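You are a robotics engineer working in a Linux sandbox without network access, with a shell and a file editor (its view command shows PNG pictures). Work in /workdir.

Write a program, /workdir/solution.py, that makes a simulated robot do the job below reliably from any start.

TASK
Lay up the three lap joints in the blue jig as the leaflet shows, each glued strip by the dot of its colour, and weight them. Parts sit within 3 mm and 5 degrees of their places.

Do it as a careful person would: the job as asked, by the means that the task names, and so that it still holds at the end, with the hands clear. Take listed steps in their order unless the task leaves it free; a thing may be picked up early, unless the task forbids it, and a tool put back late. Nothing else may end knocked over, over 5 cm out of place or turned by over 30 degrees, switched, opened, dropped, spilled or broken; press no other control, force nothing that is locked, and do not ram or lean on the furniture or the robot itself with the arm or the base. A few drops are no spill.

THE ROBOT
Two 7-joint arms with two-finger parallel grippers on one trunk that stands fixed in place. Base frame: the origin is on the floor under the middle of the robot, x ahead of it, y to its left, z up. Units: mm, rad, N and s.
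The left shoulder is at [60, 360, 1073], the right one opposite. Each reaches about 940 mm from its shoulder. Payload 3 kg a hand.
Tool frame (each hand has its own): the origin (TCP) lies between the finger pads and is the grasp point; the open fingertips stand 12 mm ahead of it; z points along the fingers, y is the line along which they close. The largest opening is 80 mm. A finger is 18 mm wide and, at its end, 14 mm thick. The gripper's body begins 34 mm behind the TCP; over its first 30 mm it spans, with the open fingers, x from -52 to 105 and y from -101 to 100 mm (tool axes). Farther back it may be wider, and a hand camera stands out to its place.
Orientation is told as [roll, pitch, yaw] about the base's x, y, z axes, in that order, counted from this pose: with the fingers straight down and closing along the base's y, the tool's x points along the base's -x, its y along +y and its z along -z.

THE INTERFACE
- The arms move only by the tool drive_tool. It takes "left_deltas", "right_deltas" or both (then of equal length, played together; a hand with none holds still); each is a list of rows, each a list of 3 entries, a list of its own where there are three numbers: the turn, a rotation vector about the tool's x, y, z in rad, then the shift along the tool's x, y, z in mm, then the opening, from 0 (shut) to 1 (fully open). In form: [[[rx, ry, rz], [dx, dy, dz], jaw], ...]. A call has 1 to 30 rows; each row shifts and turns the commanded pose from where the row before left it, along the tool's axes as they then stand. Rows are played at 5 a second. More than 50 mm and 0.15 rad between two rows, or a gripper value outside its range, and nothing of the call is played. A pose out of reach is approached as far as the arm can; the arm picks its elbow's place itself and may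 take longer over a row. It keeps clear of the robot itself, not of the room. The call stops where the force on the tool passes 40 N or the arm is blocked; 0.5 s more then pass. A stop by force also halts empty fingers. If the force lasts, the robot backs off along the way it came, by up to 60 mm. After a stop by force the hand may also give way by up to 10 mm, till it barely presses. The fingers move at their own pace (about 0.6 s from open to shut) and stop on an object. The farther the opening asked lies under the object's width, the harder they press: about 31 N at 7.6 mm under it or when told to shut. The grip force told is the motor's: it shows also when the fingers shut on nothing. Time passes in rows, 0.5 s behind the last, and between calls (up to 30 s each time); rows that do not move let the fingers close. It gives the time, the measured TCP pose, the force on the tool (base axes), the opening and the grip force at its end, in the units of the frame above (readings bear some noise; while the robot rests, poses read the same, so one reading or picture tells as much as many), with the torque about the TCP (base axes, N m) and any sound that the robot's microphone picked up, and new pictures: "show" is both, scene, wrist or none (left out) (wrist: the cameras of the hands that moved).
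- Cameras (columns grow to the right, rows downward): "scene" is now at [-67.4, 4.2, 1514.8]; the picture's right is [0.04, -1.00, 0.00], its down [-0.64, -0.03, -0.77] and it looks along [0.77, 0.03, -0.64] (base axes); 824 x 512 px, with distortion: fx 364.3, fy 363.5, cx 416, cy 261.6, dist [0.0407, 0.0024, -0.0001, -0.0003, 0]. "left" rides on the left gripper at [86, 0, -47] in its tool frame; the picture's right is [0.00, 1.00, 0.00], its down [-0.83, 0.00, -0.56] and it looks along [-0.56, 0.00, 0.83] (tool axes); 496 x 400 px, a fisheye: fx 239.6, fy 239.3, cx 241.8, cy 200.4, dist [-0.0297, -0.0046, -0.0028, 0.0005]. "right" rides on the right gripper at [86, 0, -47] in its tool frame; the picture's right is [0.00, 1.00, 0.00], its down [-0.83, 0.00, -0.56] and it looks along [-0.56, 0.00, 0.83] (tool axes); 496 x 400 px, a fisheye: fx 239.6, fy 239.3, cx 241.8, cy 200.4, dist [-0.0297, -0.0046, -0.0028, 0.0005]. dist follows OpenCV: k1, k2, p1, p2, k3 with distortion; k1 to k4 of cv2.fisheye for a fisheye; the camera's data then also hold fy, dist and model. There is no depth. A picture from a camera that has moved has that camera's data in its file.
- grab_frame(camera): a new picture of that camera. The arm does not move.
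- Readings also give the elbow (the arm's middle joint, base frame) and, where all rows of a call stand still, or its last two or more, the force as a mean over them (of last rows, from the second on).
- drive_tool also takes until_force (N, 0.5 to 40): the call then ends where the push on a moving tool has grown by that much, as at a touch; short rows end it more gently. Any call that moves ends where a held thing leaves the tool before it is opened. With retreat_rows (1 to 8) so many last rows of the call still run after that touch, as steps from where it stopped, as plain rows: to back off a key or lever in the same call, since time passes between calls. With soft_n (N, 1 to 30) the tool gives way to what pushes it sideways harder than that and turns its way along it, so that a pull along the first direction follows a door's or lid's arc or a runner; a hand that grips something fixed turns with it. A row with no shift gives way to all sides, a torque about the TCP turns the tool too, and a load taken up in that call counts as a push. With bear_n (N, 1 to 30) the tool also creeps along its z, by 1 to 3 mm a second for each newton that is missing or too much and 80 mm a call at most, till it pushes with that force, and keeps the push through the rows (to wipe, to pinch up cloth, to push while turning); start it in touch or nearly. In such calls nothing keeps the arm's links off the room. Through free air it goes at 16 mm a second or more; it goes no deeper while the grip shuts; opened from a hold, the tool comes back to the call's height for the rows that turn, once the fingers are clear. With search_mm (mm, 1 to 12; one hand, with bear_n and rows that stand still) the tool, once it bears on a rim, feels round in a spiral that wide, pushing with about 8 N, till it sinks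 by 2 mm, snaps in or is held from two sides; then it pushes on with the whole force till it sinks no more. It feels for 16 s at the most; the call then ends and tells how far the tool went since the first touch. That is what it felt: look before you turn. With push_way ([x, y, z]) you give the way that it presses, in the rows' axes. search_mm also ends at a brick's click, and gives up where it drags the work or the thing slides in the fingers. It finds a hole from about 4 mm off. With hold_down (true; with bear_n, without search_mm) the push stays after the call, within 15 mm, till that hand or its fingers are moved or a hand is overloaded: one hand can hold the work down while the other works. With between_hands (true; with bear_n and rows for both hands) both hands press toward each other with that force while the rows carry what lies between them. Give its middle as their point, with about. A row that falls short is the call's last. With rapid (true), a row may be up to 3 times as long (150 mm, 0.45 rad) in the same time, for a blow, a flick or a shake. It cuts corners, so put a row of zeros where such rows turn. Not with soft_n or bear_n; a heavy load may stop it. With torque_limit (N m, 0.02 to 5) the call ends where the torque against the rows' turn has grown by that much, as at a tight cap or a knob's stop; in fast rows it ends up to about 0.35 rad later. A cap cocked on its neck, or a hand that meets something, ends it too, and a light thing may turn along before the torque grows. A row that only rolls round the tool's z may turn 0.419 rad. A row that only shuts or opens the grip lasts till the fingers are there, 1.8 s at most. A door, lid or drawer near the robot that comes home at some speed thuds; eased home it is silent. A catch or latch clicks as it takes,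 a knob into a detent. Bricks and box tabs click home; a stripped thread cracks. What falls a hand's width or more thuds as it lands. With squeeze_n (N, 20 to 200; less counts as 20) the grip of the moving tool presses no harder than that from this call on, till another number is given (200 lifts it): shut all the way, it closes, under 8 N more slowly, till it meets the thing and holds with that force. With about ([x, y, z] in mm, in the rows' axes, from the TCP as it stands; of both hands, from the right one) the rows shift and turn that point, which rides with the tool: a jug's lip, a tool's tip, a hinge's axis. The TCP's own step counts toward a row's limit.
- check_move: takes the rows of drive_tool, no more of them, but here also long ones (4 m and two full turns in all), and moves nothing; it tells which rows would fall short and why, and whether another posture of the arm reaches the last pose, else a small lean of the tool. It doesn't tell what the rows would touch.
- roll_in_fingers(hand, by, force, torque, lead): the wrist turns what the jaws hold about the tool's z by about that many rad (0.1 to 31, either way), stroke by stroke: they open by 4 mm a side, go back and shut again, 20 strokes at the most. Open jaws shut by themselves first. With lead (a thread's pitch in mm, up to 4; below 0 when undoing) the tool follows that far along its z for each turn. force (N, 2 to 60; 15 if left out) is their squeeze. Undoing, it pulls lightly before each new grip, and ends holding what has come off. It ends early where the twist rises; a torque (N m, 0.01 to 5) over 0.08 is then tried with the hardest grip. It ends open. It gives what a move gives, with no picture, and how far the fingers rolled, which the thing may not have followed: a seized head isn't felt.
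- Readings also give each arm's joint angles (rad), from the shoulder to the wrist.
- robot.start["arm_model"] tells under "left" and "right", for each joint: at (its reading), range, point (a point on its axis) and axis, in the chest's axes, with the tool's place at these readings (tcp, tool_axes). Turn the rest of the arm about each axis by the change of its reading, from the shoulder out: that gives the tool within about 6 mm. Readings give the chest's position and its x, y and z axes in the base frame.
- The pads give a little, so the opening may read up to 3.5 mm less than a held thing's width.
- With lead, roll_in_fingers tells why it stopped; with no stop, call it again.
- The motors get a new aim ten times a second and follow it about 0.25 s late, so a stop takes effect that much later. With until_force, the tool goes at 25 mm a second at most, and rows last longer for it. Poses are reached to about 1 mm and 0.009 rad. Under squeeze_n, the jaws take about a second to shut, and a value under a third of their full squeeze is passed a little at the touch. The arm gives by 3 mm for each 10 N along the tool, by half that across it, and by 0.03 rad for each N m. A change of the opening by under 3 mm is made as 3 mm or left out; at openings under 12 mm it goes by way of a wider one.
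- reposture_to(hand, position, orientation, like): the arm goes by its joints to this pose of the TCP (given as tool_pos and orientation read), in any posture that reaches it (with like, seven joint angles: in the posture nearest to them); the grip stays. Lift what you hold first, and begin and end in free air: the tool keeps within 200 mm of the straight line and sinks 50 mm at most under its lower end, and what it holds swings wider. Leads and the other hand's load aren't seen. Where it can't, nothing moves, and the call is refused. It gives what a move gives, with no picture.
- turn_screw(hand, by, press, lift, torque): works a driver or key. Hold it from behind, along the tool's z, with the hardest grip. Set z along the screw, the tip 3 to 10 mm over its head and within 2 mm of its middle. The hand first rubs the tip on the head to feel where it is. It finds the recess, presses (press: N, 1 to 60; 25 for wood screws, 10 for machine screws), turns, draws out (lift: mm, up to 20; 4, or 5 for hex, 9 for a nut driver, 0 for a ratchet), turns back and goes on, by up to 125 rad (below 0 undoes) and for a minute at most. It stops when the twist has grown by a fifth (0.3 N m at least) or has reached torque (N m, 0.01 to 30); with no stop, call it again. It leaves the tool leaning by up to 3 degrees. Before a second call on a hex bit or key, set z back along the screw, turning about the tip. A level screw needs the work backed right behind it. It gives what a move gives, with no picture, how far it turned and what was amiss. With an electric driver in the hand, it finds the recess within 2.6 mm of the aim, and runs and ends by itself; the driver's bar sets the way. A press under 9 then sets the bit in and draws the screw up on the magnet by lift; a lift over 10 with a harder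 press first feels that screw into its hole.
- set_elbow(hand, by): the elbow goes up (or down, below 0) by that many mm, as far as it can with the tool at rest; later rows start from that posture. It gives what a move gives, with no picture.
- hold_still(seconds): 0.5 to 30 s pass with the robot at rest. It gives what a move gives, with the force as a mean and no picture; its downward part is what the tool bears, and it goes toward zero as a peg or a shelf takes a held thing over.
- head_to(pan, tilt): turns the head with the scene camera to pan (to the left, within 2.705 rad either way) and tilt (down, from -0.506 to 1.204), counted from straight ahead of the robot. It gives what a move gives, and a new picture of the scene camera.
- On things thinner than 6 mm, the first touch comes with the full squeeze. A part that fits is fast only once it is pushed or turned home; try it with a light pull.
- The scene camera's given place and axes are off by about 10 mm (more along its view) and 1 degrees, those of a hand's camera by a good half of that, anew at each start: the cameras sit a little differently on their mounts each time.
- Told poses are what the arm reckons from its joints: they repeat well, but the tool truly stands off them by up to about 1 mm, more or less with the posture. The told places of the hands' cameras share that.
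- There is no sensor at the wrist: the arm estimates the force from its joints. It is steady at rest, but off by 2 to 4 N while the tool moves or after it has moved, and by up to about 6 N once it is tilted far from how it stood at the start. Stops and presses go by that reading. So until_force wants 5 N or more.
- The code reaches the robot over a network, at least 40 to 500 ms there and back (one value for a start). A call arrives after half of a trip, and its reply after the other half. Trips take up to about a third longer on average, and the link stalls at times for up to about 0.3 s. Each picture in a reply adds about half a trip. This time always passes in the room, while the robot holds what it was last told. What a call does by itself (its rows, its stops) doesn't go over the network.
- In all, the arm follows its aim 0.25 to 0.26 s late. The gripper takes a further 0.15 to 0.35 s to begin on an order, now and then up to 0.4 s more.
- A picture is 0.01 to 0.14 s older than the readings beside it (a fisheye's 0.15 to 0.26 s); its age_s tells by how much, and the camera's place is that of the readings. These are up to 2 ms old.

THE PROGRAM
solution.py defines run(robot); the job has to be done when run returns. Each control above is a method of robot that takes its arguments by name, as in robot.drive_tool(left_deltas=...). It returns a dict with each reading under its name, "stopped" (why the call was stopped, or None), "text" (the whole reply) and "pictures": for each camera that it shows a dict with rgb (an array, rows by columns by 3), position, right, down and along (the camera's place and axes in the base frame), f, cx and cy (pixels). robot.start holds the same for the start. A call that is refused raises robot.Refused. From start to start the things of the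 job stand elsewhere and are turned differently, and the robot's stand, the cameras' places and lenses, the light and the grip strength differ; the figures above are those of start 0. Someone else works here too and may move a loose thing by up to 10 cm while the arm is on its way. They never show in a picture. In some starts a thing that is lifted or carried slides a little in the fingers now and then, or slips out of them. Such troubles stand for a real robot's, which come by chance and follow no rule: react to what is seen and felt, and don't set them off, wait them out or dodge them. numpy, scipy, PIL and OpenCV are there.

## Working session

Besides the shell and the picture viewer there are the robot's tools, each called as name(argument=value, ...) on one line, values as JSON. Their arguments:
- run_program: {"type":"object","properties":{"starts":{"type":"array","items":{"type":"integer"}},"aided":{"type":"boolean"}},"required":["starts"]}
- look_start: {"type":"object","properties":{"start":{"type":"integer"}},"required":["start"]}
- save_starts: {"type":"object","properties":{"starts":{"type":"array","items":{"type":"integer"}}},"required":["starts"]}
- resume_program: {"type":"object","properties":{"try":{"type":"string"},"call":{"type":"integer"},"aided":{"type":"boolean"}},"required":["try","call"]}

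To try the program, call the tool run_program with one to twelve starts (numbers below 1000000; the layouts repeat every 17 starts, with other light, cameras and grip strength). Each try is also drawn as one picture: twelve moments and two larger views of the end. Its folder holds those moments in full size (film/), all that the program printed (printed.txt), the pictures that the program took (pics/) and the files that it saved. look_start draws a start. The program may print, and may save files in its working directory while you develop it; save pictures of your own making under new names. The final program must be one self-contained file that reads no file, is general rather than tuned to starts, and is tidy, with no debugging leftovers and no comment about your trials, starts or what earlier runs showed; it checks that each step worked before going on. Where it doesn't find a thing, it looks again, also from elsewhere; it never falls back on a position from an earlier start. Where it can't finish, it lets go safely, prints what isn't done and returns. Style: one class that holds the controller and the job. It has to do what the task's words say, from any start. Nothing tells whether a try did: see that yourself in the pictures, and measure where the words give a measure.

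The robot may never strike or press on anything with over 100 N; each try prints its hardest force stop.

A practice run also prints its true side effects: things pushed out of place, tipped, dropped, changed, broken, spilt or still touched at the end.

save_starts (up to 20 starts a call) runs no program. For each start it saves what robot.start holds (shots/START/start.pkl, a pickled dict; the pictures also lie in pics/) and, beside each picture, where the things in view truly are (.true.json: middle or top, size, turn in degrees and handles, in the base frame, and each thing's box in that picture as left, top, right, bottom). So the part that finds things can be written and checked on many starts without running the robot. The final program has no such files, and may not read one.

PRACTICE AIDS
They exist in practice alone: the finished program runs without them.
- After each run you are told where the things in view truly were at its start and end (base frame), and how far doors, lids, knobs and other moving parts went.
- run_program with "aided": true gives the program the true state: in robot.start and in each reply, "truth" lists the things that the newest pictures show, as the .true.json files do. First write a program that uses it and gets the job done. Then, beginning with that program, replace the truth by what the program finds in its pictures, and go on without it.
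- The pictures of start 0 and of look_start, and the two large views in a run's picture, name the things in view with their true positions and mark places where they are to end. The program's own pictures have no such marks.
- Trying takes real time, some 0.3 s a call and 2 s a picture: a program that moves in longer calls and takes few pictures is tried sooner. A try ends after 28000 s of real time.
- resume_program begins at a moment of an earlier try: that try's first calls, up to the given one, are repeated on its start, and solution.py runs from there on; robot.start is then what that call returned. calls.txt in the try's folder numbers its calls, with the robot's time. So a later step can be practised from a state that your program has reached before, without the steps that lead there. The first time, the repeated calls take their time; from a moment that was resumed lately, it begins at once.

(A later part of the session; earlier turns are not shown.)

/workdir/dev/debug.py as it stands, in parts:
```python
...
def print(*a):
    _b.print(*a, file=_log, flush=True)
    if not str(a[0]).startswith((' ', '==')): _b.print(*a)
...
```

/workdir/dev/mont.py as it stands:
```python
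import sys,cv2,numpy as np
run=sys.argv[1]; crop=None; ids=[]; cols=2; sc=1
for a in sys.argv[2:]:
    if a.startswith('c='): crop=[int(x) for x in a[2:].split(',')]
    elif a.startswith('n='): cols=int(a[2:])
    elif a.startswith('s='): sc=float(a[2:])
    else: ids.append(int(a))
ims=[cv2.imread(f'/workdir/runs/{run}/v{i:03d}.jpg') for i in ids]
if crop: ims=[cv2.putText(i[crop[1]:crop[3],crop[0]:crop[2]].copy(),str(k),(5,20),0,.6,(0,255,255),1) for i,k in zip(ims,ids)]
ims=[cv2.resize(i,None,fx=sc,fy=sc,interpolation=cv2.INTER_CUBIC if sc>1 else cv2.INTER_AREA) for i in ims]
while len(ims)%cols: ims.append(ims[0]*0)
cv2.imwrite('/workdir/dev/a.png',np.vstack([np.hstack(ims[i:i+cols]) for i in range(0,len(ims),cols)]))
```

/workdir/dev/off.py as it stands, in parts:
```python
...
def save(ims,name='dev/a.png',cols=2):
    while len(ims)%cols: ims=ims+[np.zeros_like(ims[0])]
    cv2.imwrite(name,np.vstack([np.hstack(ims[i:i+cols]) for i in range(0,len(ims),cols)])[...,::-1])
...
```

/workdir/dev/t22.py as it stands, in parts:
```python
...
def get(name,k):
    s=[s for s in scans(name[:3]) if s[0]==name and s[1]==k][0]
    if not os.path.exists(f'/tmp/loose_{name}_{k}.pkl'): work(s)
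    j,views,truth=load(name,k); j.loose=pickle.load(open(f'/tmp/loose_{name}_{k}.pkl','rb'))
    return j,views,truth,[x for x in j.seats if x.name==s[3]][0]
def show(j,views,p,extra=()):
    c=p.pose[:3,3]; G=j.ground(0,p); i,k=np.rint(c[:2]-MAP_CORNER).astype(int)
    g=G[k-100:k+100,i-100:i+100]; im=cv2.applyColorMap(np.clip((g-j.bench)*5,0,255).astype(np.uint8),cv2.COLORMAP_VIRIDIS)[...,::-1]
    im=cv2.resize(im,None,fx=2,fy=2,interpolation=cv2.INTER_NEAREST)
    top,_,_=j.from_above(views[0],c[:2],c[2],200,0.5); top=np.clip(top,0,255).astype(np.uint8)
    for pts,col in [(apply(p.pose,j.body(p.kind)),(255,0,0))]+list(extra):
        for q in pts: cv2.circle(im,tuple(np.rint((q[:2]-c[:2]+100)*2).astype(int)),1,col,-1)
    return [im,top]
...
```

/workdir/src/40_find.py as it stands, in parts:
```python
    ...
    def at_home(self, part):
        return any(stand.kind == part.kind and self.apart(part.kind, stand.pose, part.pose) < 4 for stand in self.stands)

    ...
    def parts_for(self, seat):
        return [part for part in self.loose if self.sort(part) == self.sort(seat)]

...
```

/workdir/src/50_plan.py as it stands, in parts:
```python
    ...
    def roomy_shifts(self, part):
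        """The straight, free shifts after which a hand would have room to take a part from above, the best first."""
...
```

run_program(starts=[3,8,9,10], aided=true)

```text
start 3: the program ran to its end; ended at 1483 s after 566 calls; force stops 0; side effects: none; picture: runs/018_start3/film.png
truly, at the start (base frame, mm): bonding jig middle [710.0, -150.0, 864.0], turned -90.0 degrees; glued aluminium strip middle [764.0, 78.0, 847.0], turned -94.0 degrees; spacer disc middle [739.0, -409.0, 847.0], turned -102.0 degrees; plain aluminium strip middle [772.0, 198.0, 847.0], turned -94.0 degrees; plunger weight middle [804.0, -423.0, 873.0], turned -102.0 degrees; glued copper strip middle [656.0, 205.0, 847.0], turned -94.0 degrees; spacer disc middle [727.0, -463.0, 847.0], turned -102.0 degrees; plain copper strip middle [706.0, 82.0, 847.0], turned -94.0 degrees; plunger weight middle [792.0, -477.0, 873.0], turned -102.0 degrees; glued laminate strip middle [714.0, 202.0, 847.0], turned -94.0 degrees; spacer disc middle [716.0, -517.0, 847.0], turned -102.0 degrees; plain laminate strip middle [648.0, 86.0, 847.0], turned -94.0 degrees; plunger weight middle [780.0, -531.0, 873.0], turned -102.0 degrees; guide bar middle [669.0, -450.0, 851.0], turned -102.0 degrees; parts board middle [704.0, 142.0, 838.0], turned -94.0 degrees; parts board middle [724.0, -462.0, 853.0], turned -102.0 degrees
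truly, at the end (base frame, mm): bonding jig middle [710.0, -150.0, 864.0], turned -90.0 degrees; glued aluminium strip middle [660.0, -106.0, 855.0], turned -90.0 degrees; plain aluminium strip middle [660.0, -193.0, 858.0], turned -90.0 degrees; plunger weight middle [659.0, -150.0, 892.0], turned -119.0 degrees; glued copper strip middle [710.0, -107.0, 855.0], turned -90.0 degrees; plain copper strip middle [710.0, -194.0, 858.0], turned -90.0 degrees; plunger weight middle [709.0, -149.0, 892.0], turned 143.0 degrees; glued laminate strip middle [760.0, -106.0, 855.0], turned -90.0 degrees; plain laminate strip middle [760.0, -194.0, 858.0], turned -90.0 degrees; plunger weight middle [760.0, -150.0, 892.0], turned 12.0 degrees; guide bar middle [709.0, -150.0, 885.0], turned -180.0 degrees; parts board middle [724.0, -463.0, 853.0], turned -102.0 degrees; small dumbbell middle [675.0, -749.0, 875.0], turned -90.0 degrees
truly, parts that move: second island drawer slides from 0 (shut) to 360 (open) mm: 0 at the start, 0 to 0 on the way, 0 at the end
The three lap joints are laid up and weighted.

start 8: the program ran to its end; ended at 1657 s after 660 calls; force stops 0; side effects: none; picture: runs/018_start8/film.png
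truly, at the start (base frame, mm): bonding jig middle [710.0, -50.0, 864.0], turned -90.0 degrees; glued aluminium strip middle [752.0, 201.0, 847.0], turned -90.0 degrees; spacer disc middle [690.0, -296.0, 847.0], turned -83.0 degrees; plain aluminium strip middle [752.0, 321.0, 847.0], turned -90.0 degrees; plunger weight middle [755.0, -288.0, 873.0], turned -83.0 degrees; glued copper strip middle [636.0, 321.0, 847.0], turned -90.0 degrees; spacer disc middle [697.0, -351.0, 847.0], turned -83.0 degrees; plain copper strip middle [694.0, 201.0, 847.0], turned -90.0 degrees; plunger weight middle [762.0, -343.0, 873.0], turned -83.0 degrees; glued laminate strip middle [694.0, 321.0, 847.0], turned -90.0 degrees; spacer disc middle [703.0, -406.0, 847.0], turned -83.0 degrees; plain laminate strip middle [636.0, 201.0, 847.0], turned -90.0 degrees; plunger weight middle [769.0, -397.0, 873.0], turned -83.0 degrees; guide bar middle [637.0, -358.0, 851.0], turned -83.0 degrees; parts board middle [693.0, -351.0, 853.0], turned -83.0 degrees; parts board middle [688.0, 261.0, 838.0], turned -90.0 degrees
truly, at the end (base frame, mm): bonding jig middle [710.0, -50.0, 864.0], turned -90.0 degrees; glued aluminium strip middle [660.0, -7.0, 858.0], turned -90.0 degrees; spacer disc middle [711.0, -131.0, 855.0], turned 37.0 degrees; plain aluminium strip middle [722.0, 143.0, 843.0], turned -92.0 degrees; plunger weight middle [709.0, -50.0, 887.0], turned -95.0 degrees; glued copper strip middle [660.0, -27.0, 855.0], turned -89.0 degrees; spacer disc middle [660.0, -132.0, 855.0], turned 16.0 degrees; plain copper strip middle [717.0, 122.0, 841.0], turned -98.0 degrees; plunger weight middle [659.0, -51.0, 893.0], turned -32.0 degrees; glued laminate strip middle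 [735.0, 164.0, 839.0], turned -90.0 degrees; plain laminate strip middle [760.0, -94.0, 857.0], turned -90.0 degrees; plunger weight middle [759.0, -50.0, 889.0], turned -62.0 degrees; guide bar middle [709.0, -50.0, 885.0], turned 0.0 degrees; small dumbbell middle [675.0, -649.0, 875.0], turned -90.0 degrees; small dumbbell middle [675.0, -703.0, 875.0], turned -90.0 degrees; parts board middle [693.0, -352.0, 853.0], turned -83.0 degrees
truly, parts that move: second island drawer slides from 0 (shut) to 360 (open) mm: 0 at the start, 0 to 0 on the way, 0 at the end
The three lap joints are laid up and weighted.

start 9: the program ran to its end; ended at 1501 s after 574 calls; force stops 0; side effects: none; picture: runs/018_start9/film.png
truly, at the start (base frame, mm): bonding jig middle [710.0, -100.0, 864.0], turned -90.0 degrees; glued aluminium strip middle [779.0, 161.0, 847.0], turned -83.0 degrees; spacer disc middle [740.0, -342.0, 847.0], turned -93.0 degrees; plain aluminium strip middle [763.0, 280.0, 847.0], turned -83.0 degrees; plunger weight middle [806.0, -346.0, 873.0], turned -93.0 degrees; glued copper strip middle [648.0, 265.0, 847.0], turned -83.0 degrees; spacer disc middle [737.0, -397.0, 847.0], turned -93.0 degrees; plain copper strip middle [721.0, 153.0, 847.0], turned -83.0 degrees; plunger weight middle [803.0, -401.0, 873.0], turned -93.0 degrees; glued laminate strip middle [705.0, 272.0, 847.0], turned -83.0 degrees; spacer disc middle [734.0, -452.0, 847.0], turned -93.0 degrees; plain laminate strip middle [663.0, 146.0, 847.0], turned -83.0 degrees; plunger weight middle [800.0, -456.0, 873.0], turned -93.0 degrees; guide bar middle [677.0, -394.0, 851.0], turned -93.0 degrees; parts board middle [707.0, 212.0, 838.0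], turned -83.0 degrees; parts board middle [733.0, -397.0, 853.0], turned -93.0 degrees
truly, at the end (base frame, mm): bonding jig middle [710.0, -100.0, 864.0], turned -90.0 degrees; glued aluminium strip middle [660.0, -56.0, 855.0], turned -91.0 degrees; plain aluminium strip middle [661.0, -143.0, 858.0], turned -90.0 degrees; plunger weight middle [709.0, -101.0, 892.0], turned -96.0 degrees; glued copper strip middle [710.0, -57.0, 855.0], turned -89.0 degrees; spacer disc middle [661.0, -182.0, 855.0], turned -23.0 degrees; plain copper strip middle [710.0, -143.0, 858.0], turned -90.0 degrees; plunger weight middle [760.0, -101.0, 892.0], turned 180.0 degrees; glued laminate strip middle [760.0, -57.0, 855.0], turned -90.0 degrees; plain laminate strip middle [761.0, -143.0, 858.0], turned -90.0 degrees; plunger weight middle [660.0, -101.0, 892.0], turned 9.0 degrees; guide bar middle [710.0, -100.0, 885.0], turned 180.0 degrees; small dumbbell middle [675.0, -699.0, 875.0], turned -90.0 degrees; parts board middle [733.0, -396.0, 853.0], turned -93.0 degrees; small dumbbell middle [675.0, -753.0, 875.0], turned -90.0 degrees
truly, parts that move: second island drawer slides from 0 (shut) to 360 (open) mm: 0 at the start, 0 to 0 on the way, 0 at the end
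The three lap joints are laid up and weighted.

start 10: the program ran to its end; ended at 1423 s after 577 calls; force stops 0; side effects: none; picture: runs/018_start10/film.png
truly, at the start (base frame, mm): bonding jig middle [760.0, 50.0, 864.0], turned -90.0 degrees; glued aluminium strip middle [820.0, 298.0, 847.0], turned -94.0 degrees; spacer disc middle [746.0, -182.0, 847.0], turned -69.0 degrees; plain aluminium strip middle [828.0, 417.0, 847.0], turned -94.0 degrees; plunger weight middle [808.0, -158.0, 873.0], turned -69.0 degrees; glued copper strip middle [713.0, 426.0, 847.0], turned -94.0 degrees; spacer disc middle [766.0, -233.0, 847.0], turned -69.0 degrees; plain copper strip middle [762.0, 302.0, 847.0], turned -94.0 degrees; plunger weight middle [827.0, -210.0, 873.0], turned -69.0 degrees; glued laminate strip middle [771.0, 422.0, 847.0], turned -94.0 degrees; spacer disc middle [785.0, -285.0, 847.0], turned -69.0 degrees; plain laminate strip middle [704.0, 306.0, 847.0], turned -94.0 degrees; plunger weight middle [847.0, -261.0, 873.0], turned -69.0 degrees; guide bar middle [710.0, -255.0, 851.0], turned -69.0 degrees; parts board middle [760.0, 362.0, 838.0], turned -94.0 degrees; parts board middle [762.0, -235.0, 853.0], turned -69.0 degrees
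truly, at the end (base frame, mm): bonding jig middle [760.0, 50.0, 864.0], turned -90.0 degrees; glued aluminium strip middle [710.0, 94.0, 855.0], turned -91.0 degrees; plain aluminium strip middle [710.0, 7.0, 858.0], turned -90.0 degrees; plunger weight middle [811.0, 51.0, 892.0], turned -129.0 degrees; glued copper strip middle [761.0, 94.0, 855.0], turned -90.0 degrees; plain copper strip middle [760.0, 6.0, 858.0], turned -91.0 degrees; plunger weight middle [754.0, -101.0, 845.0], turned 128.0 degrees; glued laminate strip middle [810.0, 94.0, 855.0], turned -90.0 degrees; plain laminate strip middle [810.0, 6.0, 858.0], turned -90.0 degrees; plunger weight middle [760.0, 50.0, 892.0], turned -82.0 degrees; guide bar middle [760.0, 51.0, 885.0], turned 0.0 degrees; small dumbbell middle [725.0, -549.0, 875.0], turned -90.0 degrees; small dumbbell middle [725.0, -603.0, 875.0], turned -90.0 degrees; small dumbbell middle [725.0, -657.0, 875.0], turned -90.0 degrees
truly, parts that move: second island drawer slides from 0 (shut) to 360 (open) mm: 0 at the start, 0 to 0 on the way, 0 at the end
The three lap joints are laid up and weighted.
```

```bash
cd /workdir; python dev/drops.py 018 -a | cut -c1-560; cat runs/018_start8/printed.txt | head
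```

```text
## 018_start3
   glued green: drop SCAN v17 take(c14 o32 z6.3 r0 p-15) lies 1.7
   glued orange: drop SCAN v28 <glued orange jig(-127,-6) z845 t15 seen 0.99> take(c36 o-2 z10.0 r0 p-10) lies 1.3
   glued silver: drop SCAN v41 <glued silver jig(-163,18) z843 t4 seen 0.96> take(c8 o0 z8.0 r0 p10) lies 1.2
   disc green: drop SCAN v52 <disc jig(337,12) z839 t0 seen 0.96> DRAG [-24.   1.   0.] right [720.18 -494 STOP( None) SCAN v55 <disc jig(337,-7) z839 t0 seen 0.96> take(c43 o-1 z10.4 r0 p5) lies 0.5
   disc orange: drop SCAN v66 <disc jig(159,7) z831 t0 seen 1.00> take(c19 o0 z8.2 r0 p-0) lies 0.7
   disc silver: drop SCAN v77 <disc jig(285,10) z839 t0 seen 0.95> DRAG [-12.  -2.   0.] right [720.66 -438 STOP( None) SCAN v80 <disc jig(286,3) z839 t0 seen 0.96> take(c35 o0 z9.7 r0 p-0) lies 0.3
   plain orange: drop SCAN v97 <plain orange jig(-123,-4) z847 t19 seen 0.99> take(c19 o8 z7.4 r5 p-15) lies 1.3
   plain silver: drop SCAN v108 take(c12 o0 z6.3 r0 p-15) lies 0.7
   weight green: drop SCAN v126 <weight jig(208,94) z844 t90 seen 0.77> take(c51 o-3 z-9.1 r0 p-80) set aside SCAN v132 <weight jig(-289,-7) z852 t90 seen 0.92> take(c27 o-2 z-5.2 r0 p-45) lies 0.8
   weight orange: drop SCAN v145 <weight jig(168,60) z845 t90 seen 0.86> take(c35 o-3 z-6.2 r0 p-60) slid v148 unworkable set aside SCAN v152 <weight jig(-292,-7) z853 t90 seen 0.96> take(c27 o-2 z-5.2 r0 p-45) lies 1.7
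   weight silver: drop SCAN v164 <weight jig(44,-25) z877 t0 seen 0.82> take(c0 o0 z-14.0 r0 p-0) slid v167 lies 1.2
## 018_start8
   glued green: drop SCAN v17 <glued green jig(-292,6) z845 t28 seen 0.94> DRAG [ -0. -90.   0.] left [709.77 263.2 STOP( None) STOP( None) SCAN v20 <glued silver jig(-185,44) z847 t0 seen 1.00> <plain silver jig(-304,45) z847 t0 seen 1.00> <glued orange jig(-307,-70) z847 t0 seen 1.00> <plain orange jig(-171,7) z841 t10 seen 0.99> <glued green jig(-213,25) z839 t0 UNSEEN> <plain green jig(-187,-72) z847 t0 seen 0.98> SCAN v23 <glued green jig(-213,25) z839 t0 UNSEEN> SCAN v26 <glued green jig(-213,25) z839 t0 UNSEEN> SCAN v29 <glued green jig(-213,25) z
   glued orange: drop SCAN v34 <glued orange jig(-76,-19) z851 t26 seen 0.95> <glued green jig(-213,25) z839 t0 UNSEEN> take(c79 o47 z5.1 r-25 p-4) TAKEFAIL SCAN v39 <glued orange jig(-77,-19) z856 t90 UNSEEN> <glued green jig(-213,25) z839 t0 UNSEEN> SCAN v42 <glued orange jig(-77,-19) z856 t90 UNSEEN> <glued green jig(-213,25) z839 t0 UNSEEN> SCAN v45 <glued orange jig(-77,-19) z856 t90 UNSEEN> <glued green jig(-213,25) z839 t0 UNSEEN> SCAN v48 <glued green jig(-213,25) z839 t0 UNSEEN> DRAG [-12.   3.   0.] right [694.06 28.2 STOP( None) GAVEUP scans
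   glued silver: drop SCAN v53 <glued silver jig(-93,-19) z852 t19 seen 0.97> <glued orange jig(-79,-23) z845 t179 UNSEEN> <glued green jig(-213,25) z839 t0 UNSEEN> take(c12 o42 z6.6 r0 p-0) TAKEFAIL SCAN v58 <glued silver jig(-98,-22) z848 t1 seen 0.98> <glued orange jig(-78,-25) z845 t179 UNSEEN> <glued green jig(-213,25) z839 t0 UNSEEN> take(c18 o14 z8.6 r0 p-0) lies 2.1
   disc green: drop SCAN v70 <glued orange jig(-22,-51) z855 t179 UNSEEN> <disc jig(271,8) z839 t0 seen 0.99> take(c50 o-2 z11.1 r0 p10) lies 0.9
   disc orange: drop SCAN v81 <disc jig(169,-16) z831 t180 seen 1.00> take(c33 o0 z9.7 r0 p-0) lies 1.3
   disc silver: drop SCAN v93 <disc jig(205,-31) z839 t0 seen 0.97> take(c33 o0 z9.7 r0 p-0) lies 0.7
   plain green: drop SCAN v104 <glued orange jig(-22,-50) z855 t179 UNSEEN> <glued green jig(-213,25) z839 t0 UNSEEN> <plain green jig(-126,-43) z851 t13 seen 0.99> take(c6 o10 z5.9 r-3 p-0) sunk False 5.0 5.2 lies 2.6
   plain orange: TAKEFAIL SCAN v120 <glued orange jig(-22,-50) z855 t179 UNSEEN> <glued green jig(-213,26) z839 t0 UNSEEN> take(c8 o3 z5.1 r-3 p-10) TAKEFAIL SCAN v125 <glued orange jig(-22,-50) z855 t179 UNSEEN> <glued green jig(-213,26) z839 t0 UNSEEN> take(c8 o22 z4.5 r-3 p-5) TAKEFAIL SCAN v130 <glued orange jig(-22,-50) z855 t179 UNSEEN> <glued green jig(-213,26) z839 t0 UNSEEN> take(c15 o11 z5.8 r0 p-10) TAKEFAIL SCAN v135 <glued orange jig(-22,-50) z855 t179 UNSEEN> <glued green jig(-213,26) z839 t0 UNSEEN> take(c16 o25 z8.9 r0 p-20) TAKEFAIL SCAN
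   plain silver: drop SCAN v147 <plain silver jig(-192,13) z843 t10 seen 0.97> <glued orange jig(-22,-50) z855 t179 UNSEEN> <plain orange jig(-171,8) z841 t10 UNSEEN> <glued green jig(-213,26) z839 t0 UNSEEN> take(c5 o18 z4.4 r0 p-0) TAKEFAIL SCAN v152 <glued orange jig(-22,-50) z855 t179 UNSEEN> <plain orange jig(-171,8) z841 t10 UNSEEN> <glued green jig(-213,26) z839 t0 UNSEEN> take(c7 o6 z6.6 r0 p-0) TAKEFAIL SCAN v157 <glued orange jig(-22,-50) z855 t179 UNSEEN> <plain orange jig(-171,8) z841 t10 UNSEEN> <glued green jig(-213,26) z839 t0 UNSEEN> take
   weight green: drop SCAN v180 take(c0 o0 z-14.0 r0 p-0) lies 2.2
   weight orange: drop SCAN v192 <weight jig(203,38) z871 t0 seen 0.93> take(c0 o0 z-14.0 r0 p-0) lies 2.9
   weight silver: drop SCAN v206 <weight jig(1,-1) z887 t0 UNSEEN> <weight jig(175,-32) z845 t90 seen 0.79> take(c37 o-8 z-11.0 r0 p-40) seek jig lies 1.6
## 018_start9
   glued green: drop SCAN v17 <glued green jig(-166,29) z848 t3 seen 0.94> take(c6 o15 z5.1 r3 p-10) slid v21 lies 0.9
   glued orange: drop SCAN v30 <glued orange jig(-151,-15) z843 t4 seen 1.00> <plain green jig(-250,-37) z845 t23 UNSEEN> take(c3 o14 z4.4 r0 p-0) lies 1.0
   glued silver: drop SCAN v41 <glued silver jig(-256,64) z847 t0 seen 0.95> <plain green jig(-251,-28) z839 t0 seen 0.95> take(c14 o25 z6.2 r5 p5) lies 0.7
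   disc silver: drop SCAN v64 <disc jig(108,-41) z845 t0 seen 0.96> take(c37 o0 z9.7 r0 p-0) lies 0.7
   plain orange: drop SCAN v84 <plain orange jig(-127,11) z846 t18 seen 1.00> take(c17 o11 z7.3 r-3 p-10) lies 1.7
   plain silver: drop SCAN v95 <plain silver jig(-112,-17) z851 t26 seen 0.93> take(c8 o-21 z6.7 r3 p-5) set aside slid v98 SCAN v101 <glued silver jig(-43,-53) z861 t43 UNSEEN> take(c11 o5 z5.1 r0 p-5) lies 0.8
   weight green: drop SCAN v119 <weight jig(182,71) z845 t90 UNSEEN> SCAN v122 take(c35 o-5 z-11.4 r0 p-50) slid v125 sunk False 31.2 31.2 sunk False 31.1 31.1 lies 1.9
   weight orange: drop SCAN v141 take(c0 o0 z-14.0 r0 p-0) lies 1.1
   weight silver: drop set aside slid v151 SCAN v154 <weight jig(272,51) z853 t90 seen 0.82> DRAG [-24.  19.   0.] right [758.58 -389 STOP( None) SCAN v157 <weight jig(262,40) z852 t90 seen 0.79> DRAG [-24.   1.   0.] right [754.27 -379 STOP( None) SCAN v160 take(c68 o-9 z-16.0 r0 p-85) set aside drop SCAN v166 <weight jig(233,64) z853 t90 seen 0.82> DRAG [-32. -16.   0.] right [764.25 -348 STOP( None) SCAN v169 <weight jig(248,53) z852 t90 seen 0.85> take(c37 o-8 z-5.0 r0 p-40) lies 1.3
## 018_start10
   glued orange: drop SCAN v24 <glued orange jig(-199,-29) z839 t0 seen 0.93> take(c7 o-26 z3.7 r3 p-0) set aside SCAN v30 take(c3 o14 z4.4 r0 p-0) lies 0.9
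   glued silver: drop SCAN v42 <glued silver jig(-151,3) z843 t4 seen 1.00> take(c3 o14 z4.4 r0 p-0) lies 0.6
   disc green: drop SCAN v54 <disc jig(140,45) z836 t157 seen 1.00> DRAG [-60.  -1.   0.] right [798.40 -86. STOP( None) SCAN v57 <disc jig(136,23) z831 t180 seen 1.00> take(c38 o0 z9.7 r0 p-0) set aside SCAN v63 take(c12 o-1 z6.3 r-3 p-5) drop SCAN v68 <disc jig(136,34) z831 t180 seen 1.00> DRAG [-52. -14.   0.] right [792.22 -87. STOP( None) SCAN v71 false1 take(c48 o1 z10.4 r0 p-5) lies 1.1
   disc silver: drop SCAN v90 <disc jig(258,-2) z839 t0 seen 0.94> take(c76 o0 z12.7 r0 p35) lies 0.9
   plain green: drop SCAN v101 take(c17 o1 z8.6 r-3 p25) lies 0.4
   plain orange: drop SCAN v113 <plain orange jig(-54,-12) z857 t15 seen 0.94> DRAG [-20.  50.   0.] left [748.37 102.7 STOP( None) SCAN v116 <plain orange jig(-98,-30) z852 t18 seen 0.96> take(c41 o-49 z6.2 r13 p20) set aside drop SCAN v122 <glued silver jig(-44,-53) z861 t44 UNSEEN> <plain orange jig(-126,-65) z843 t16 seen 0.99> take(c28 o47 z8.9 r0 p-20) lies 1.2
   plain silver: drop SCAN v133 <glued silver jig(-44,-53) z861 t44 UNSEEN> <plain silver jig(-224,30) z839 t0 seen 1.00> take(c40 o26 z10.2 r0 p-0) seek jig lies 0.8
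   weight green: drop SCAN v153 <weight jig(151,-6) z845 t90 seen 0.83> take(c11 o-1 z-11.7 r0 p-20) drop SCAN v158 take(c10 o1 z-11.3 r0 p25) lies 1.6
   weight orange: drop SCAN v170 take(c3 o-1 z-12.6 r0 p-10) lies 0.8
   weight silver: GAVEUP noplan
{'strip': '17/21', 'disc': '9/9', 'weight': '11/12'}
The three lap joints are laid up and weighted.
```

```bash
cd /workdir; awk '/== LAY glued green/,/detect.*v20/' runs/018_start8/log.txt | tail -32 | cut -c1-190; awk '/== LAY plain orange/,/detect.*v125/' runs/018_start8/log.txt | cut -c1-190 | head -40; python dev/mont.py 018_start8 15 17 18 20 116 121 n=3 s=0.55
```

```text
   t89.1 l [624.90 214.00 980.00 | -0.2 -16.9 17.3] miss [-0.  -0.2 -0.4 -4.   5.   2. ] F [-0.8, 0.4, -3.8] w 79.9 sp 264  
   t94.6 l [694.30 339.60 929.30 | -0.1 0.1 -89.7] miss [-0.1 -0.5 -1.2 -2.   2.  -1.6] F [-0.1, -0.6, -1.7] w 33.8 sp 169  
    v13 fit strip [694.41 321.08 848.10 | -0.0 0.0 90.3] d [-0.00 0.07 -0.29 | -0.0 0.0 -0.1] sup 0.99 [1.  1.  1.  1.  0.9]
   t98.7 l [694.20 339.60 874.80 | -0.1 0.1 -89.5] miss [-0.2 -0.5 -0.7 -2.   2.   2.4] F [0.7, -1.0, -1.1] w 33.8 sp 172  
    v14 fit strip [694.40 320.97 847.83 | -0.0 0.2 90.2] d [-0.11 0.01 -0.56 | -0.0 0.2 -0.0] sup 1.00 [1. 1. 1. 1. 1.]
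   t100.9 l [694.20 338.60 863.50 | 0.0 0.1 -90.0] miss [-0.2 -0.5 -1.   0.   2.   2.1] F [-0.5, -1.0, -0.6] w 33.8 sp 173  
   t102.9 l [694.10 338.90 853.10 | 0.0 0.1 -90.0] miss [-0.3 -0.2 -0.4  0.   2.   2.1] F [-0.8, -0.4, -2.3] w 33.8 sp 173  
   t104.2 l [694.10 338.90 853.10 | 0.0 0.1 -90.0] miss [-0.3 -0.2 -0.4  0.   2.   2.1] F [-0.8, -0.4, -2.3] w 24.0 sp 173  
  taken
   t105.5 l [693.90 338.70 867.60 | -0.1 0.1 -90.0] miss [-0.5 -0.4 -0.9 -2.   2.   2.1] F [1.1, -0.2, -2.7] w 24.0 sp 173  
   t109.4 l [732.70 149.60 869.40 | -0.2 -0.1 -90.0] miss [0. 0. 0. 0. 0. 0.] F [-0.1, 0.1, -1.7] w 0.0 sp 102 NOT THERE DROPPED (practice) 
   t110.7 l [731.90 149.50 929.00 | -0.2 -0.1 -89.9] miss [-0.8 -0.1 -0.3  0.   0.   2. ] F [-0.4, -1.3, -2.3] w 0.0 sp 99  
   t114.8 l [700.80 201.20 1000.80 | 0.0 5.6 0.5] miss [-0.4 -0.1  0.4  0.  -2.   9. ] F [-0.8, -1.6, -2.6] w 79.9 sp 110  
   t118.0 l [634.90 174.30 980.80 | -0.1 -17.4 17.4] miss [-0.4 -0.4  0.4 -1.  -4.   3. ] F [1.6, 0.6, -2.3] w 79.9 sp 243  
   t122.6 l [715.30 209.50 960.80 | 0.1 -0.1 -57.2] miss [-0.5 -0.3  0.4  2.  -2.   2. ] F [0.8, -1.0, -1.7] w 79.9 sp 128  
  detect [721.23 201.34] v17 14.4s lacking []
      strip green True [714.76 243.22 846.54 | 27.1 0.8 90.0] sup 0.94 False
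      TRUE glued laminate strip [715.0, 243.0, 845.0] yaw -90.0 tilt 28 [838.0, 852.0] in jig [-292.    6.   -9.]
   !!no plan direct 3.0s
   !!no plan aside 3.1s
  DRAG [ -0. -90.   0.] left [709.77 263.26 860.87 | 0.0 -0.0 -90.0] part [714.76 243.22 846.59 | 27.1 0.8 90.0]
   t145.2 l [715.20 209.50 960.50 | 0.1 -0.2 -57.0] miss [-0.6 -0.3  0.1  2.  -3.   5. ] F [0.8, -1.4, -2.0] w 79.9 sp 128  
   t147.9 l [709.20 262.90 928.50 | 0.1 -0.0 -90.0] miss [-0.6 -0.4  0.1  2.   0.   0.6] F [-0.5, -1.1, -2.8] w 0.0 sp 148  
   t150.8 l [709.70 262.90 874.60 | 0.1 -0.0 -89.8] miss [-1.1 -0.4  0.2  2.   0.   4.6] F [0.5, -0.3, -0.7] w 0.0 sp 151  
   t154.0 l [709.80 263.00 853.30 | 0.1 0.1 -89.8] miss [-1.  -0.3  0.9  2.   2.   4.6] F [0.0, -0.8, -1.6] w 0.0 sp 151  
   t159.3 l [711.20 179.70 851.60 | 0.3 0.3 -89.6] miss [0. 0. 0. 0. 0. 0.] F [-3.7, 11.3, 6.3] w 0.0 sp 132 NOT THERE None 
   t160.8 l [710.30 176.80 877.60 | 0.4 0.1 -89.9] miss [-0.9 -2.9 -4.   2.  -3.  -5. ] F [1.0, 5.7, -2.1] w 0.0 sp 133  
   t162.0 l [709.40 173.30 924.20 | 0.3 -0.1 -90.1] miss [0. 0. 0. 0. 0. 0.] F [-0.5, -0.8, -1.3] w 0.0 sp 130 NOT THERE None 
   t165.5 l [695.70 153.60 1001.30 | 0.2 5.7 0.5] miss [ 1.   0.4  0.9  3.  -1.   9. ] F [0.2, -1.6, -3.6] w 79.9 sp 102  
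   t168.7 l [629.90 126.70 981.30 | 0.0 -17.3 17.2] miss [ 1.2  0.1  0.9  0.  -2.   0. ] F [-0.7, 1.2, -2.9] w 79.9 sp 228  
   t173.3 l [710.00 162.20 961.00 | -0.1 0.2 -57.2] miss [ 0.7  0.6  0.6 -2.   3.   2. ] F [0.1, -1.2, -2.7] w 79.9 sp 120  
  detect [714.69 153.22] v20 12.5s lacking ['glued green strip']
== LAY plain orange strip
  TAKE right cost 4.7 grip [15.18 -0.00 5.78 | 0.0 -10.0 180.0] spins 0 0 part [717.20 122.66 842.79 | 0.0 0.0 -98.8]
   t904.5 r [713.30 107.20 932.40 | 0.0 -10.2 81.3] miss [-1.6 -0.5  1.7  0.  -3.5  1.5] F [0.4, 0.2, -0.7] w 34.0 sp 27  
    v116 fit strip [716.90 123.41 841.59 | -0.0 -0.0 -98.6] d [-0.69 -0.41 -1.19 | -0.0 -0.0 0.2] sup 1.00 [1. 1. 1. 1. 1.]
   t908.9 r [715.50 108.30 869.20 | 0.0 -9.9 81.4] miss [-1.4 -0.4  1.5  0.  -7.2  3.5] F [3.2, 0.9, 0.0] w 34.0 sp 26  
    v117 fit strip [717.23 124.57 841.35 | 0.0 -0.0 -98.7] d [-0.20 0.15 -0.24 | 0.0 -0.0 -0.1] sup 0.86 [1.  1.  0.8 0.8 0.8]
   t911.1 r [715.40 109.80 859.70 | 0.1 -9.9 81.4] miss [-1.5  0.1  3.   2.  -7.2  3.5] F [0.0, -0.7, 2.7] w 34.0 sp 24  
   t912.7 r [715.40 109.60 859.80 | 0.1 -9.9 81.4] miss [0. 0. 0. 0. 0. 0.] F [1.5, -0.6, 1.0] w 34.0 sp 24 NOT THERE stopped in row 4 (right hand): the force on the tool changed by as much 
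  TAKE FAILED
   t913.8 r [715.30 110.10 930.20 | 0.0 -9.9 81.4] miss [-0.1  0.5 -0.1 -2.   0.   0. ] F [0.7, -0.1, -0.7] w 34.0 sp 23  
   t919.4 r [428.80 -479.80 1129.10 | 0.1 -0.2 -0.1] miss [-1.2  0.2 -0.9  2.  -4.  -2. ] F [1.4, -0.4, -1.6] w 79.7 sp 321  
   t923.6 l [696.50 124.10 1000.00 | 0.3 5.6 0.3] miss [-0.7  1.4 -0.4  5.  -2.   5. ] F [1.1, -1.7, -1.2] w 79.9 sp 93  
   t927.7 l [630.80 95.50 978.80 | 0.2 -17.5 17.2] miss [-0.4 -0.6 -1.6  4.  -5.   0. ] F [0.7, 0.7, -1.4] w 79.9 sp 213  
   t932.3 l [711.30 131.60 959.20 | 0.3 0.3 -57.1] miss [-0.5  0.5 -1.2  5.   5.   3. ] F [-0.8, -1.2, -1.0] w 79.9 sp 110  
  detect [717.2  122.66] v120 7.9s lacking []
      strip silver False [753.95 256.21 849.23 | 0.0 0.0 -90.0] sup 1.00 True
      strip orange False [718.07 122.15 843.24 | 0.0 0.0 -98.4] sup 0.99 True
      TRUE plain aluminium strip [754.0, 255.0, 847.0] yaw -90.0 tilt 0 [846.0, 848.0] in jig [-304.   45.   -8.]
      TRUE glued copper strip [660.0, -27.0, 855.0] yaw -89.0 tilt 179 [853.0, 857.0] in jig [-22. -50.   0.]
      TRUE plain copper strip [717.0, 122.0, 841.0] yaw -98.0 tilt 10 [838.0, 844.0] in jig [-171.    8.  -14.]
      TRUE glued laminate strip [735.0, 164.0, 839.0] yaw -90.0 tilt 0 [838.0, 841.0] in jig [-213.   26.  -16.]
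  TAKE right cost 8.0 grip [3.08 -0.27 5.12 | -3.0 -10.0 -179.5] spins 0 0 part [718.07 122.15 843.24 | 0.0 0.0 -98.4]
   t946.4 l [428.70 477.70 1130.00 | 0.3 -0.1 0.3] miss [-1.3 -2.3  0.   5.  -2.   5. ] F [-1.1, 0.7, -1.4] w 79.9 sp 321  
   t947.3 r [429.00 -479.50 1128.90 | 0.0 -0.1 0.0] miss [-1.   0.5 -1.1  0.  -2.   0. ] F [1.2, 1.1, 0.6] w 79.7 sp 321  
   t952.7 r [717.20 119.30 932.60 | -2.9 -9.9 82.2] miss [-0.2  0.2  0.6  2.2  1.3  1. ] F [0.8, 0.1, -0.6] w 34.3 sp 23  
    v121 fit strip [716.70 123.22 841.95 | -0.0 -0.0 -98.5] d [-0.86 0.49 -1.29 | -0.0 -0.0 -0.2] sup 1.00 [1. 1. 1. 1. 1.]
   t957.1 r [717.20 120.50 869.00 | -3.0 -9.9 82.2] miss [0.8 0.4 0.  0.2 1.3 1. ] F [0.9, -0.2, 0.2] w 34.3 sp 24  
    v122 fit strip [717.04 124.07 841.88 | 0.0 -0.0 -98.5] d [0.10 0.22 -0.07 | 0.0 -0.0 -0.0] sup 0.90 [1.  1.  1.  0.8 0.8]
   t959.4 r [716.30 121.40 861.10 | -3.0 -10.0 82.2] miss [0.9 0.3 3.1 1.2 0.3 1. ] F [1.0, -0.1, 4.9] w 34.3 sp 24  
   t960.9 r [716.50 121.30 861.10 | -2.9 -9.9 82.2] miss [0. 0. 0. 0. 0. 0.] F [1.8, -0.4, 0.7] w 34.3 sp 24 NOT THERE stopped in row 4 (right hand): the force on the tool changed by as much
  TAKE FAILED
   t962.0 r [715.10 121.70 931.70 | -3.1 -10.1 82.2] miss [-1.4  0.4 -0.2 -3.  -3.   0. ] F [1.3, -0.2, -1.0] w 34.3 sp 24  
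   t967.5 r [427.10 -479.50 1127.10 | 0.1 -0.2 -0.1] miss [-2.9  0.5 -2.9  2.  -3.  -1. ] F [1.0, 0.1, -0.5] w 79.7 sp 324  
   t971.8 l [698.40 123.50 1000.00 | 0.1 5.5 0.2] miss [ 0.3  1.4 -0.4  2.  -4.   4. ] F [-1.0, 0.2, -1.2] w 79.9 sp 91  
   t975.8 l [632.50 95.90 978.90 | 0.3 -17.4 17.3] miss [ 0.4  0.3 -1.5  6.  -4.   2. ] F [-1.0, 1.1, -1.0] w 79.9 sp 211  
   t980.4 l [712.50 130.90 959.40 | 0.2 -0.0 -57.2] miss [-0.2  0.3 -1.   4.   0.   1. ] F [-2.2, -2.1, -1.4] w 79.9 sp 109  
  detect [718.07 122.15] v125 7.9s lacking []
```

View /workdir/dev/a.png

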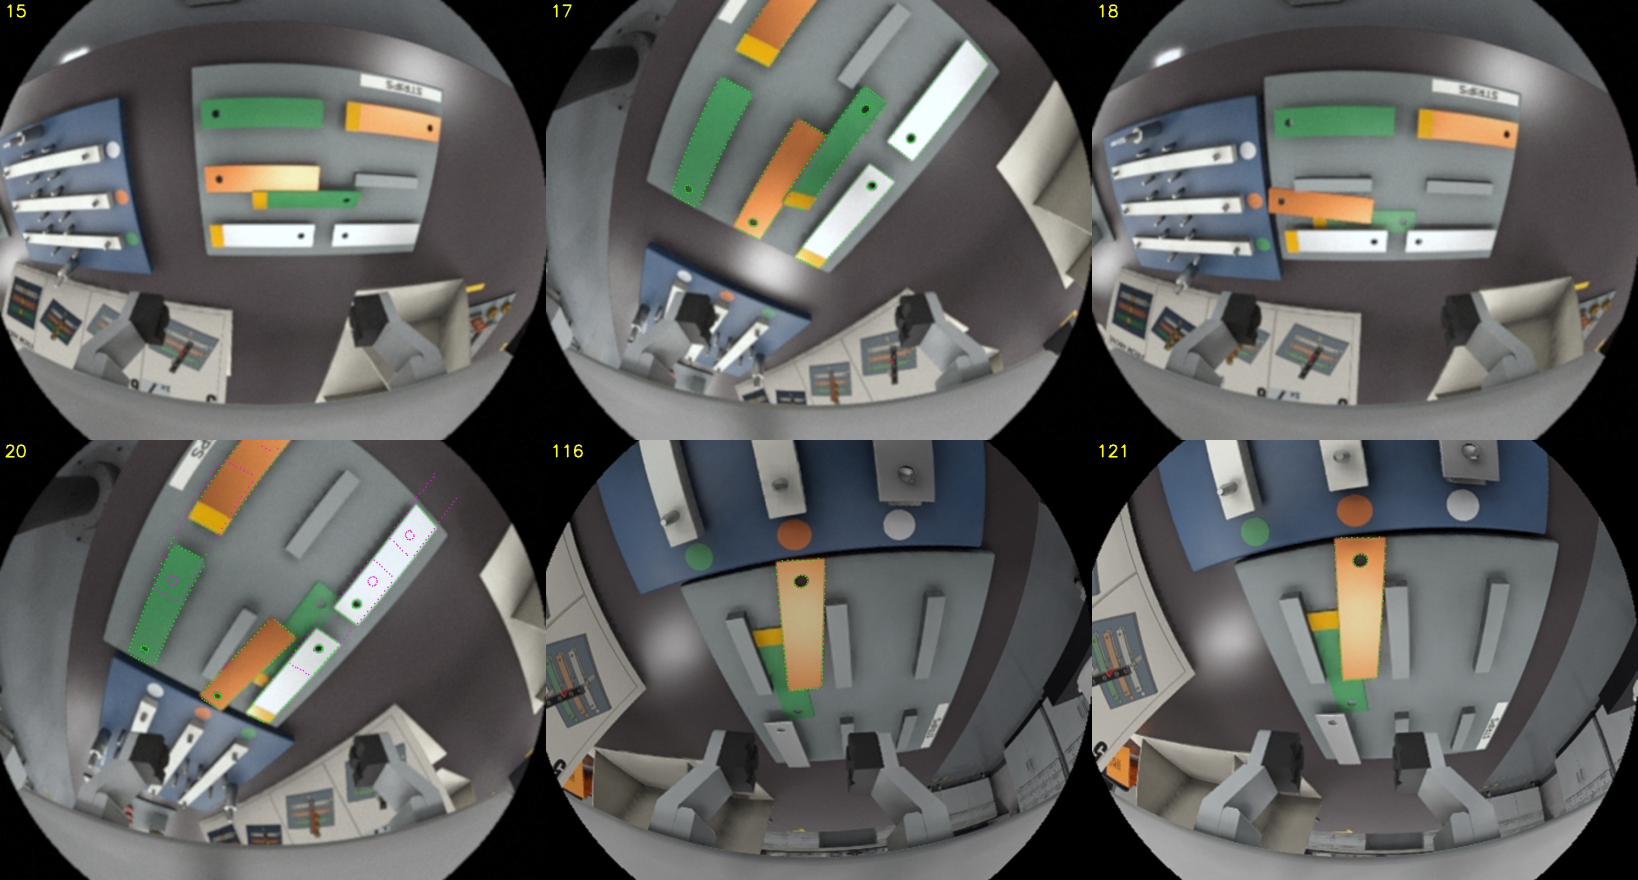

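```bash
cd /workdir; awk '/== LAY weight on the green/,0' runs/018_start10/log.txt | grep -v "^   t\|    v[0-9]\|misfit\|truth" | cut -c1-170; cat > dev/t23.py <<'E'
from t22 import *
j,views,truth,seat=get('018_start10',153)
p=[p for p in j.parts_for(seat) if not j.at_home(p)][0]; print(N(p.pose),N(j.jig))
S=j.roomy_shifts(p); print(len(S),np.round(S[:3]))
save(show(j,views,p))
E
python dev/t23.py
```

```text
== LAY weight on the green joint
  TAKE right cost 10.5 grip [1.27 0.00 -11.32 | 0.0 25.0 0.0] spins 270 312 part [827.64 -209.19 905.53 | 0.0 0.0 1.3]
  taken
  detect [800.45 -99.09] v153 26.7s lacking []
      weight None False [780.62 -79.46 844.06 | 15.7 86.5 54.2] sup 0.83 False
      TRUE plunger weight [754.0, -101.0, 845.0] yaw 128.0 tilt 90 [829.0, 860.0] in jig [151.  -6.  -9.]
   !!no plan direct 1.2s
   !!no plan aside 1.2s
  TAKE right cost 10.6 grip [-1.03 0.00 -11.65 | 0.0 -20.0 0.0] spins 48 120 part [846.86 -260.54 905.80 | 0.0 0.0 -0.0]
  taken
  detect [ 846.68 -261.35] v158 23.7s lacking []
      weight None False [781.13 -76.89 841.54 | -33.4 89.8 1.6] sup 0.76 False
      TRUE plunger weight [754.0, -101.0, 845.0] yaw 128.0 tilt 90 [829.0, 860.0] in jig [151.  -6.  -9.]
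   !!no plan direct 1.2s
   !!no plan aside 1.1s
  TAKE right cost 10.4 grip [1.27 0.00 -11.32 | 0.0 25.0 0.0] spins 282 312 part [807.11 -159.68 907.06 | 2.1 0.3 -0.4]
  taken
      sunk True 0.9 0.9
      lies 1.6
== LAY weight on the orange joint
   !!no plan direct 1.2s
   !!no plan aside 1.3s
  TAKE right cost 2.7 grip [-0.52 0.00 -12.62 | 0.0 -10.0 0.0] spins 48 138 part [846.74 -260.90 905.68 | 0.0 0.0 -0.6]
  taken
  detect [ 846.57 -261.04] v170 23.1s lacking []
      weight None False [780.43 -78.62 843.87 | 3.9 87.9 39.6] sup 0.82 False
      TRUE plunger weight [754.0, -101.0, 845.0] yaw 128.0 tilt 90 [829.0, 860.0] in jig [151.  -7.  -9.]
   !!no plan direct 1.2s
   !!no plan aside 1.2s
  TAKE right cost 2.6 grip [-0.52 0.00 -12.62 | 0.0 -10.0 0.0] spins 48 138 part [847.34 -260.53 905.61 | 0.0 0.0 2.5]
  taken
      sunk True 1.3 1.3
      lies 0.8
== LAY weight on the silver joint
   !!no plan direct 1.1s
   !!no plan aside 1.1s
 GAVE UP no part for the weight on the silver joint is in sight and in reach
The three lap joints are laid up and weighted.
[780.62 -79.47 844.06 | 15.7 86.5 54.2] [760.06 50.44 853.83 | 0.0 0.0 -89.9]
0 []
```

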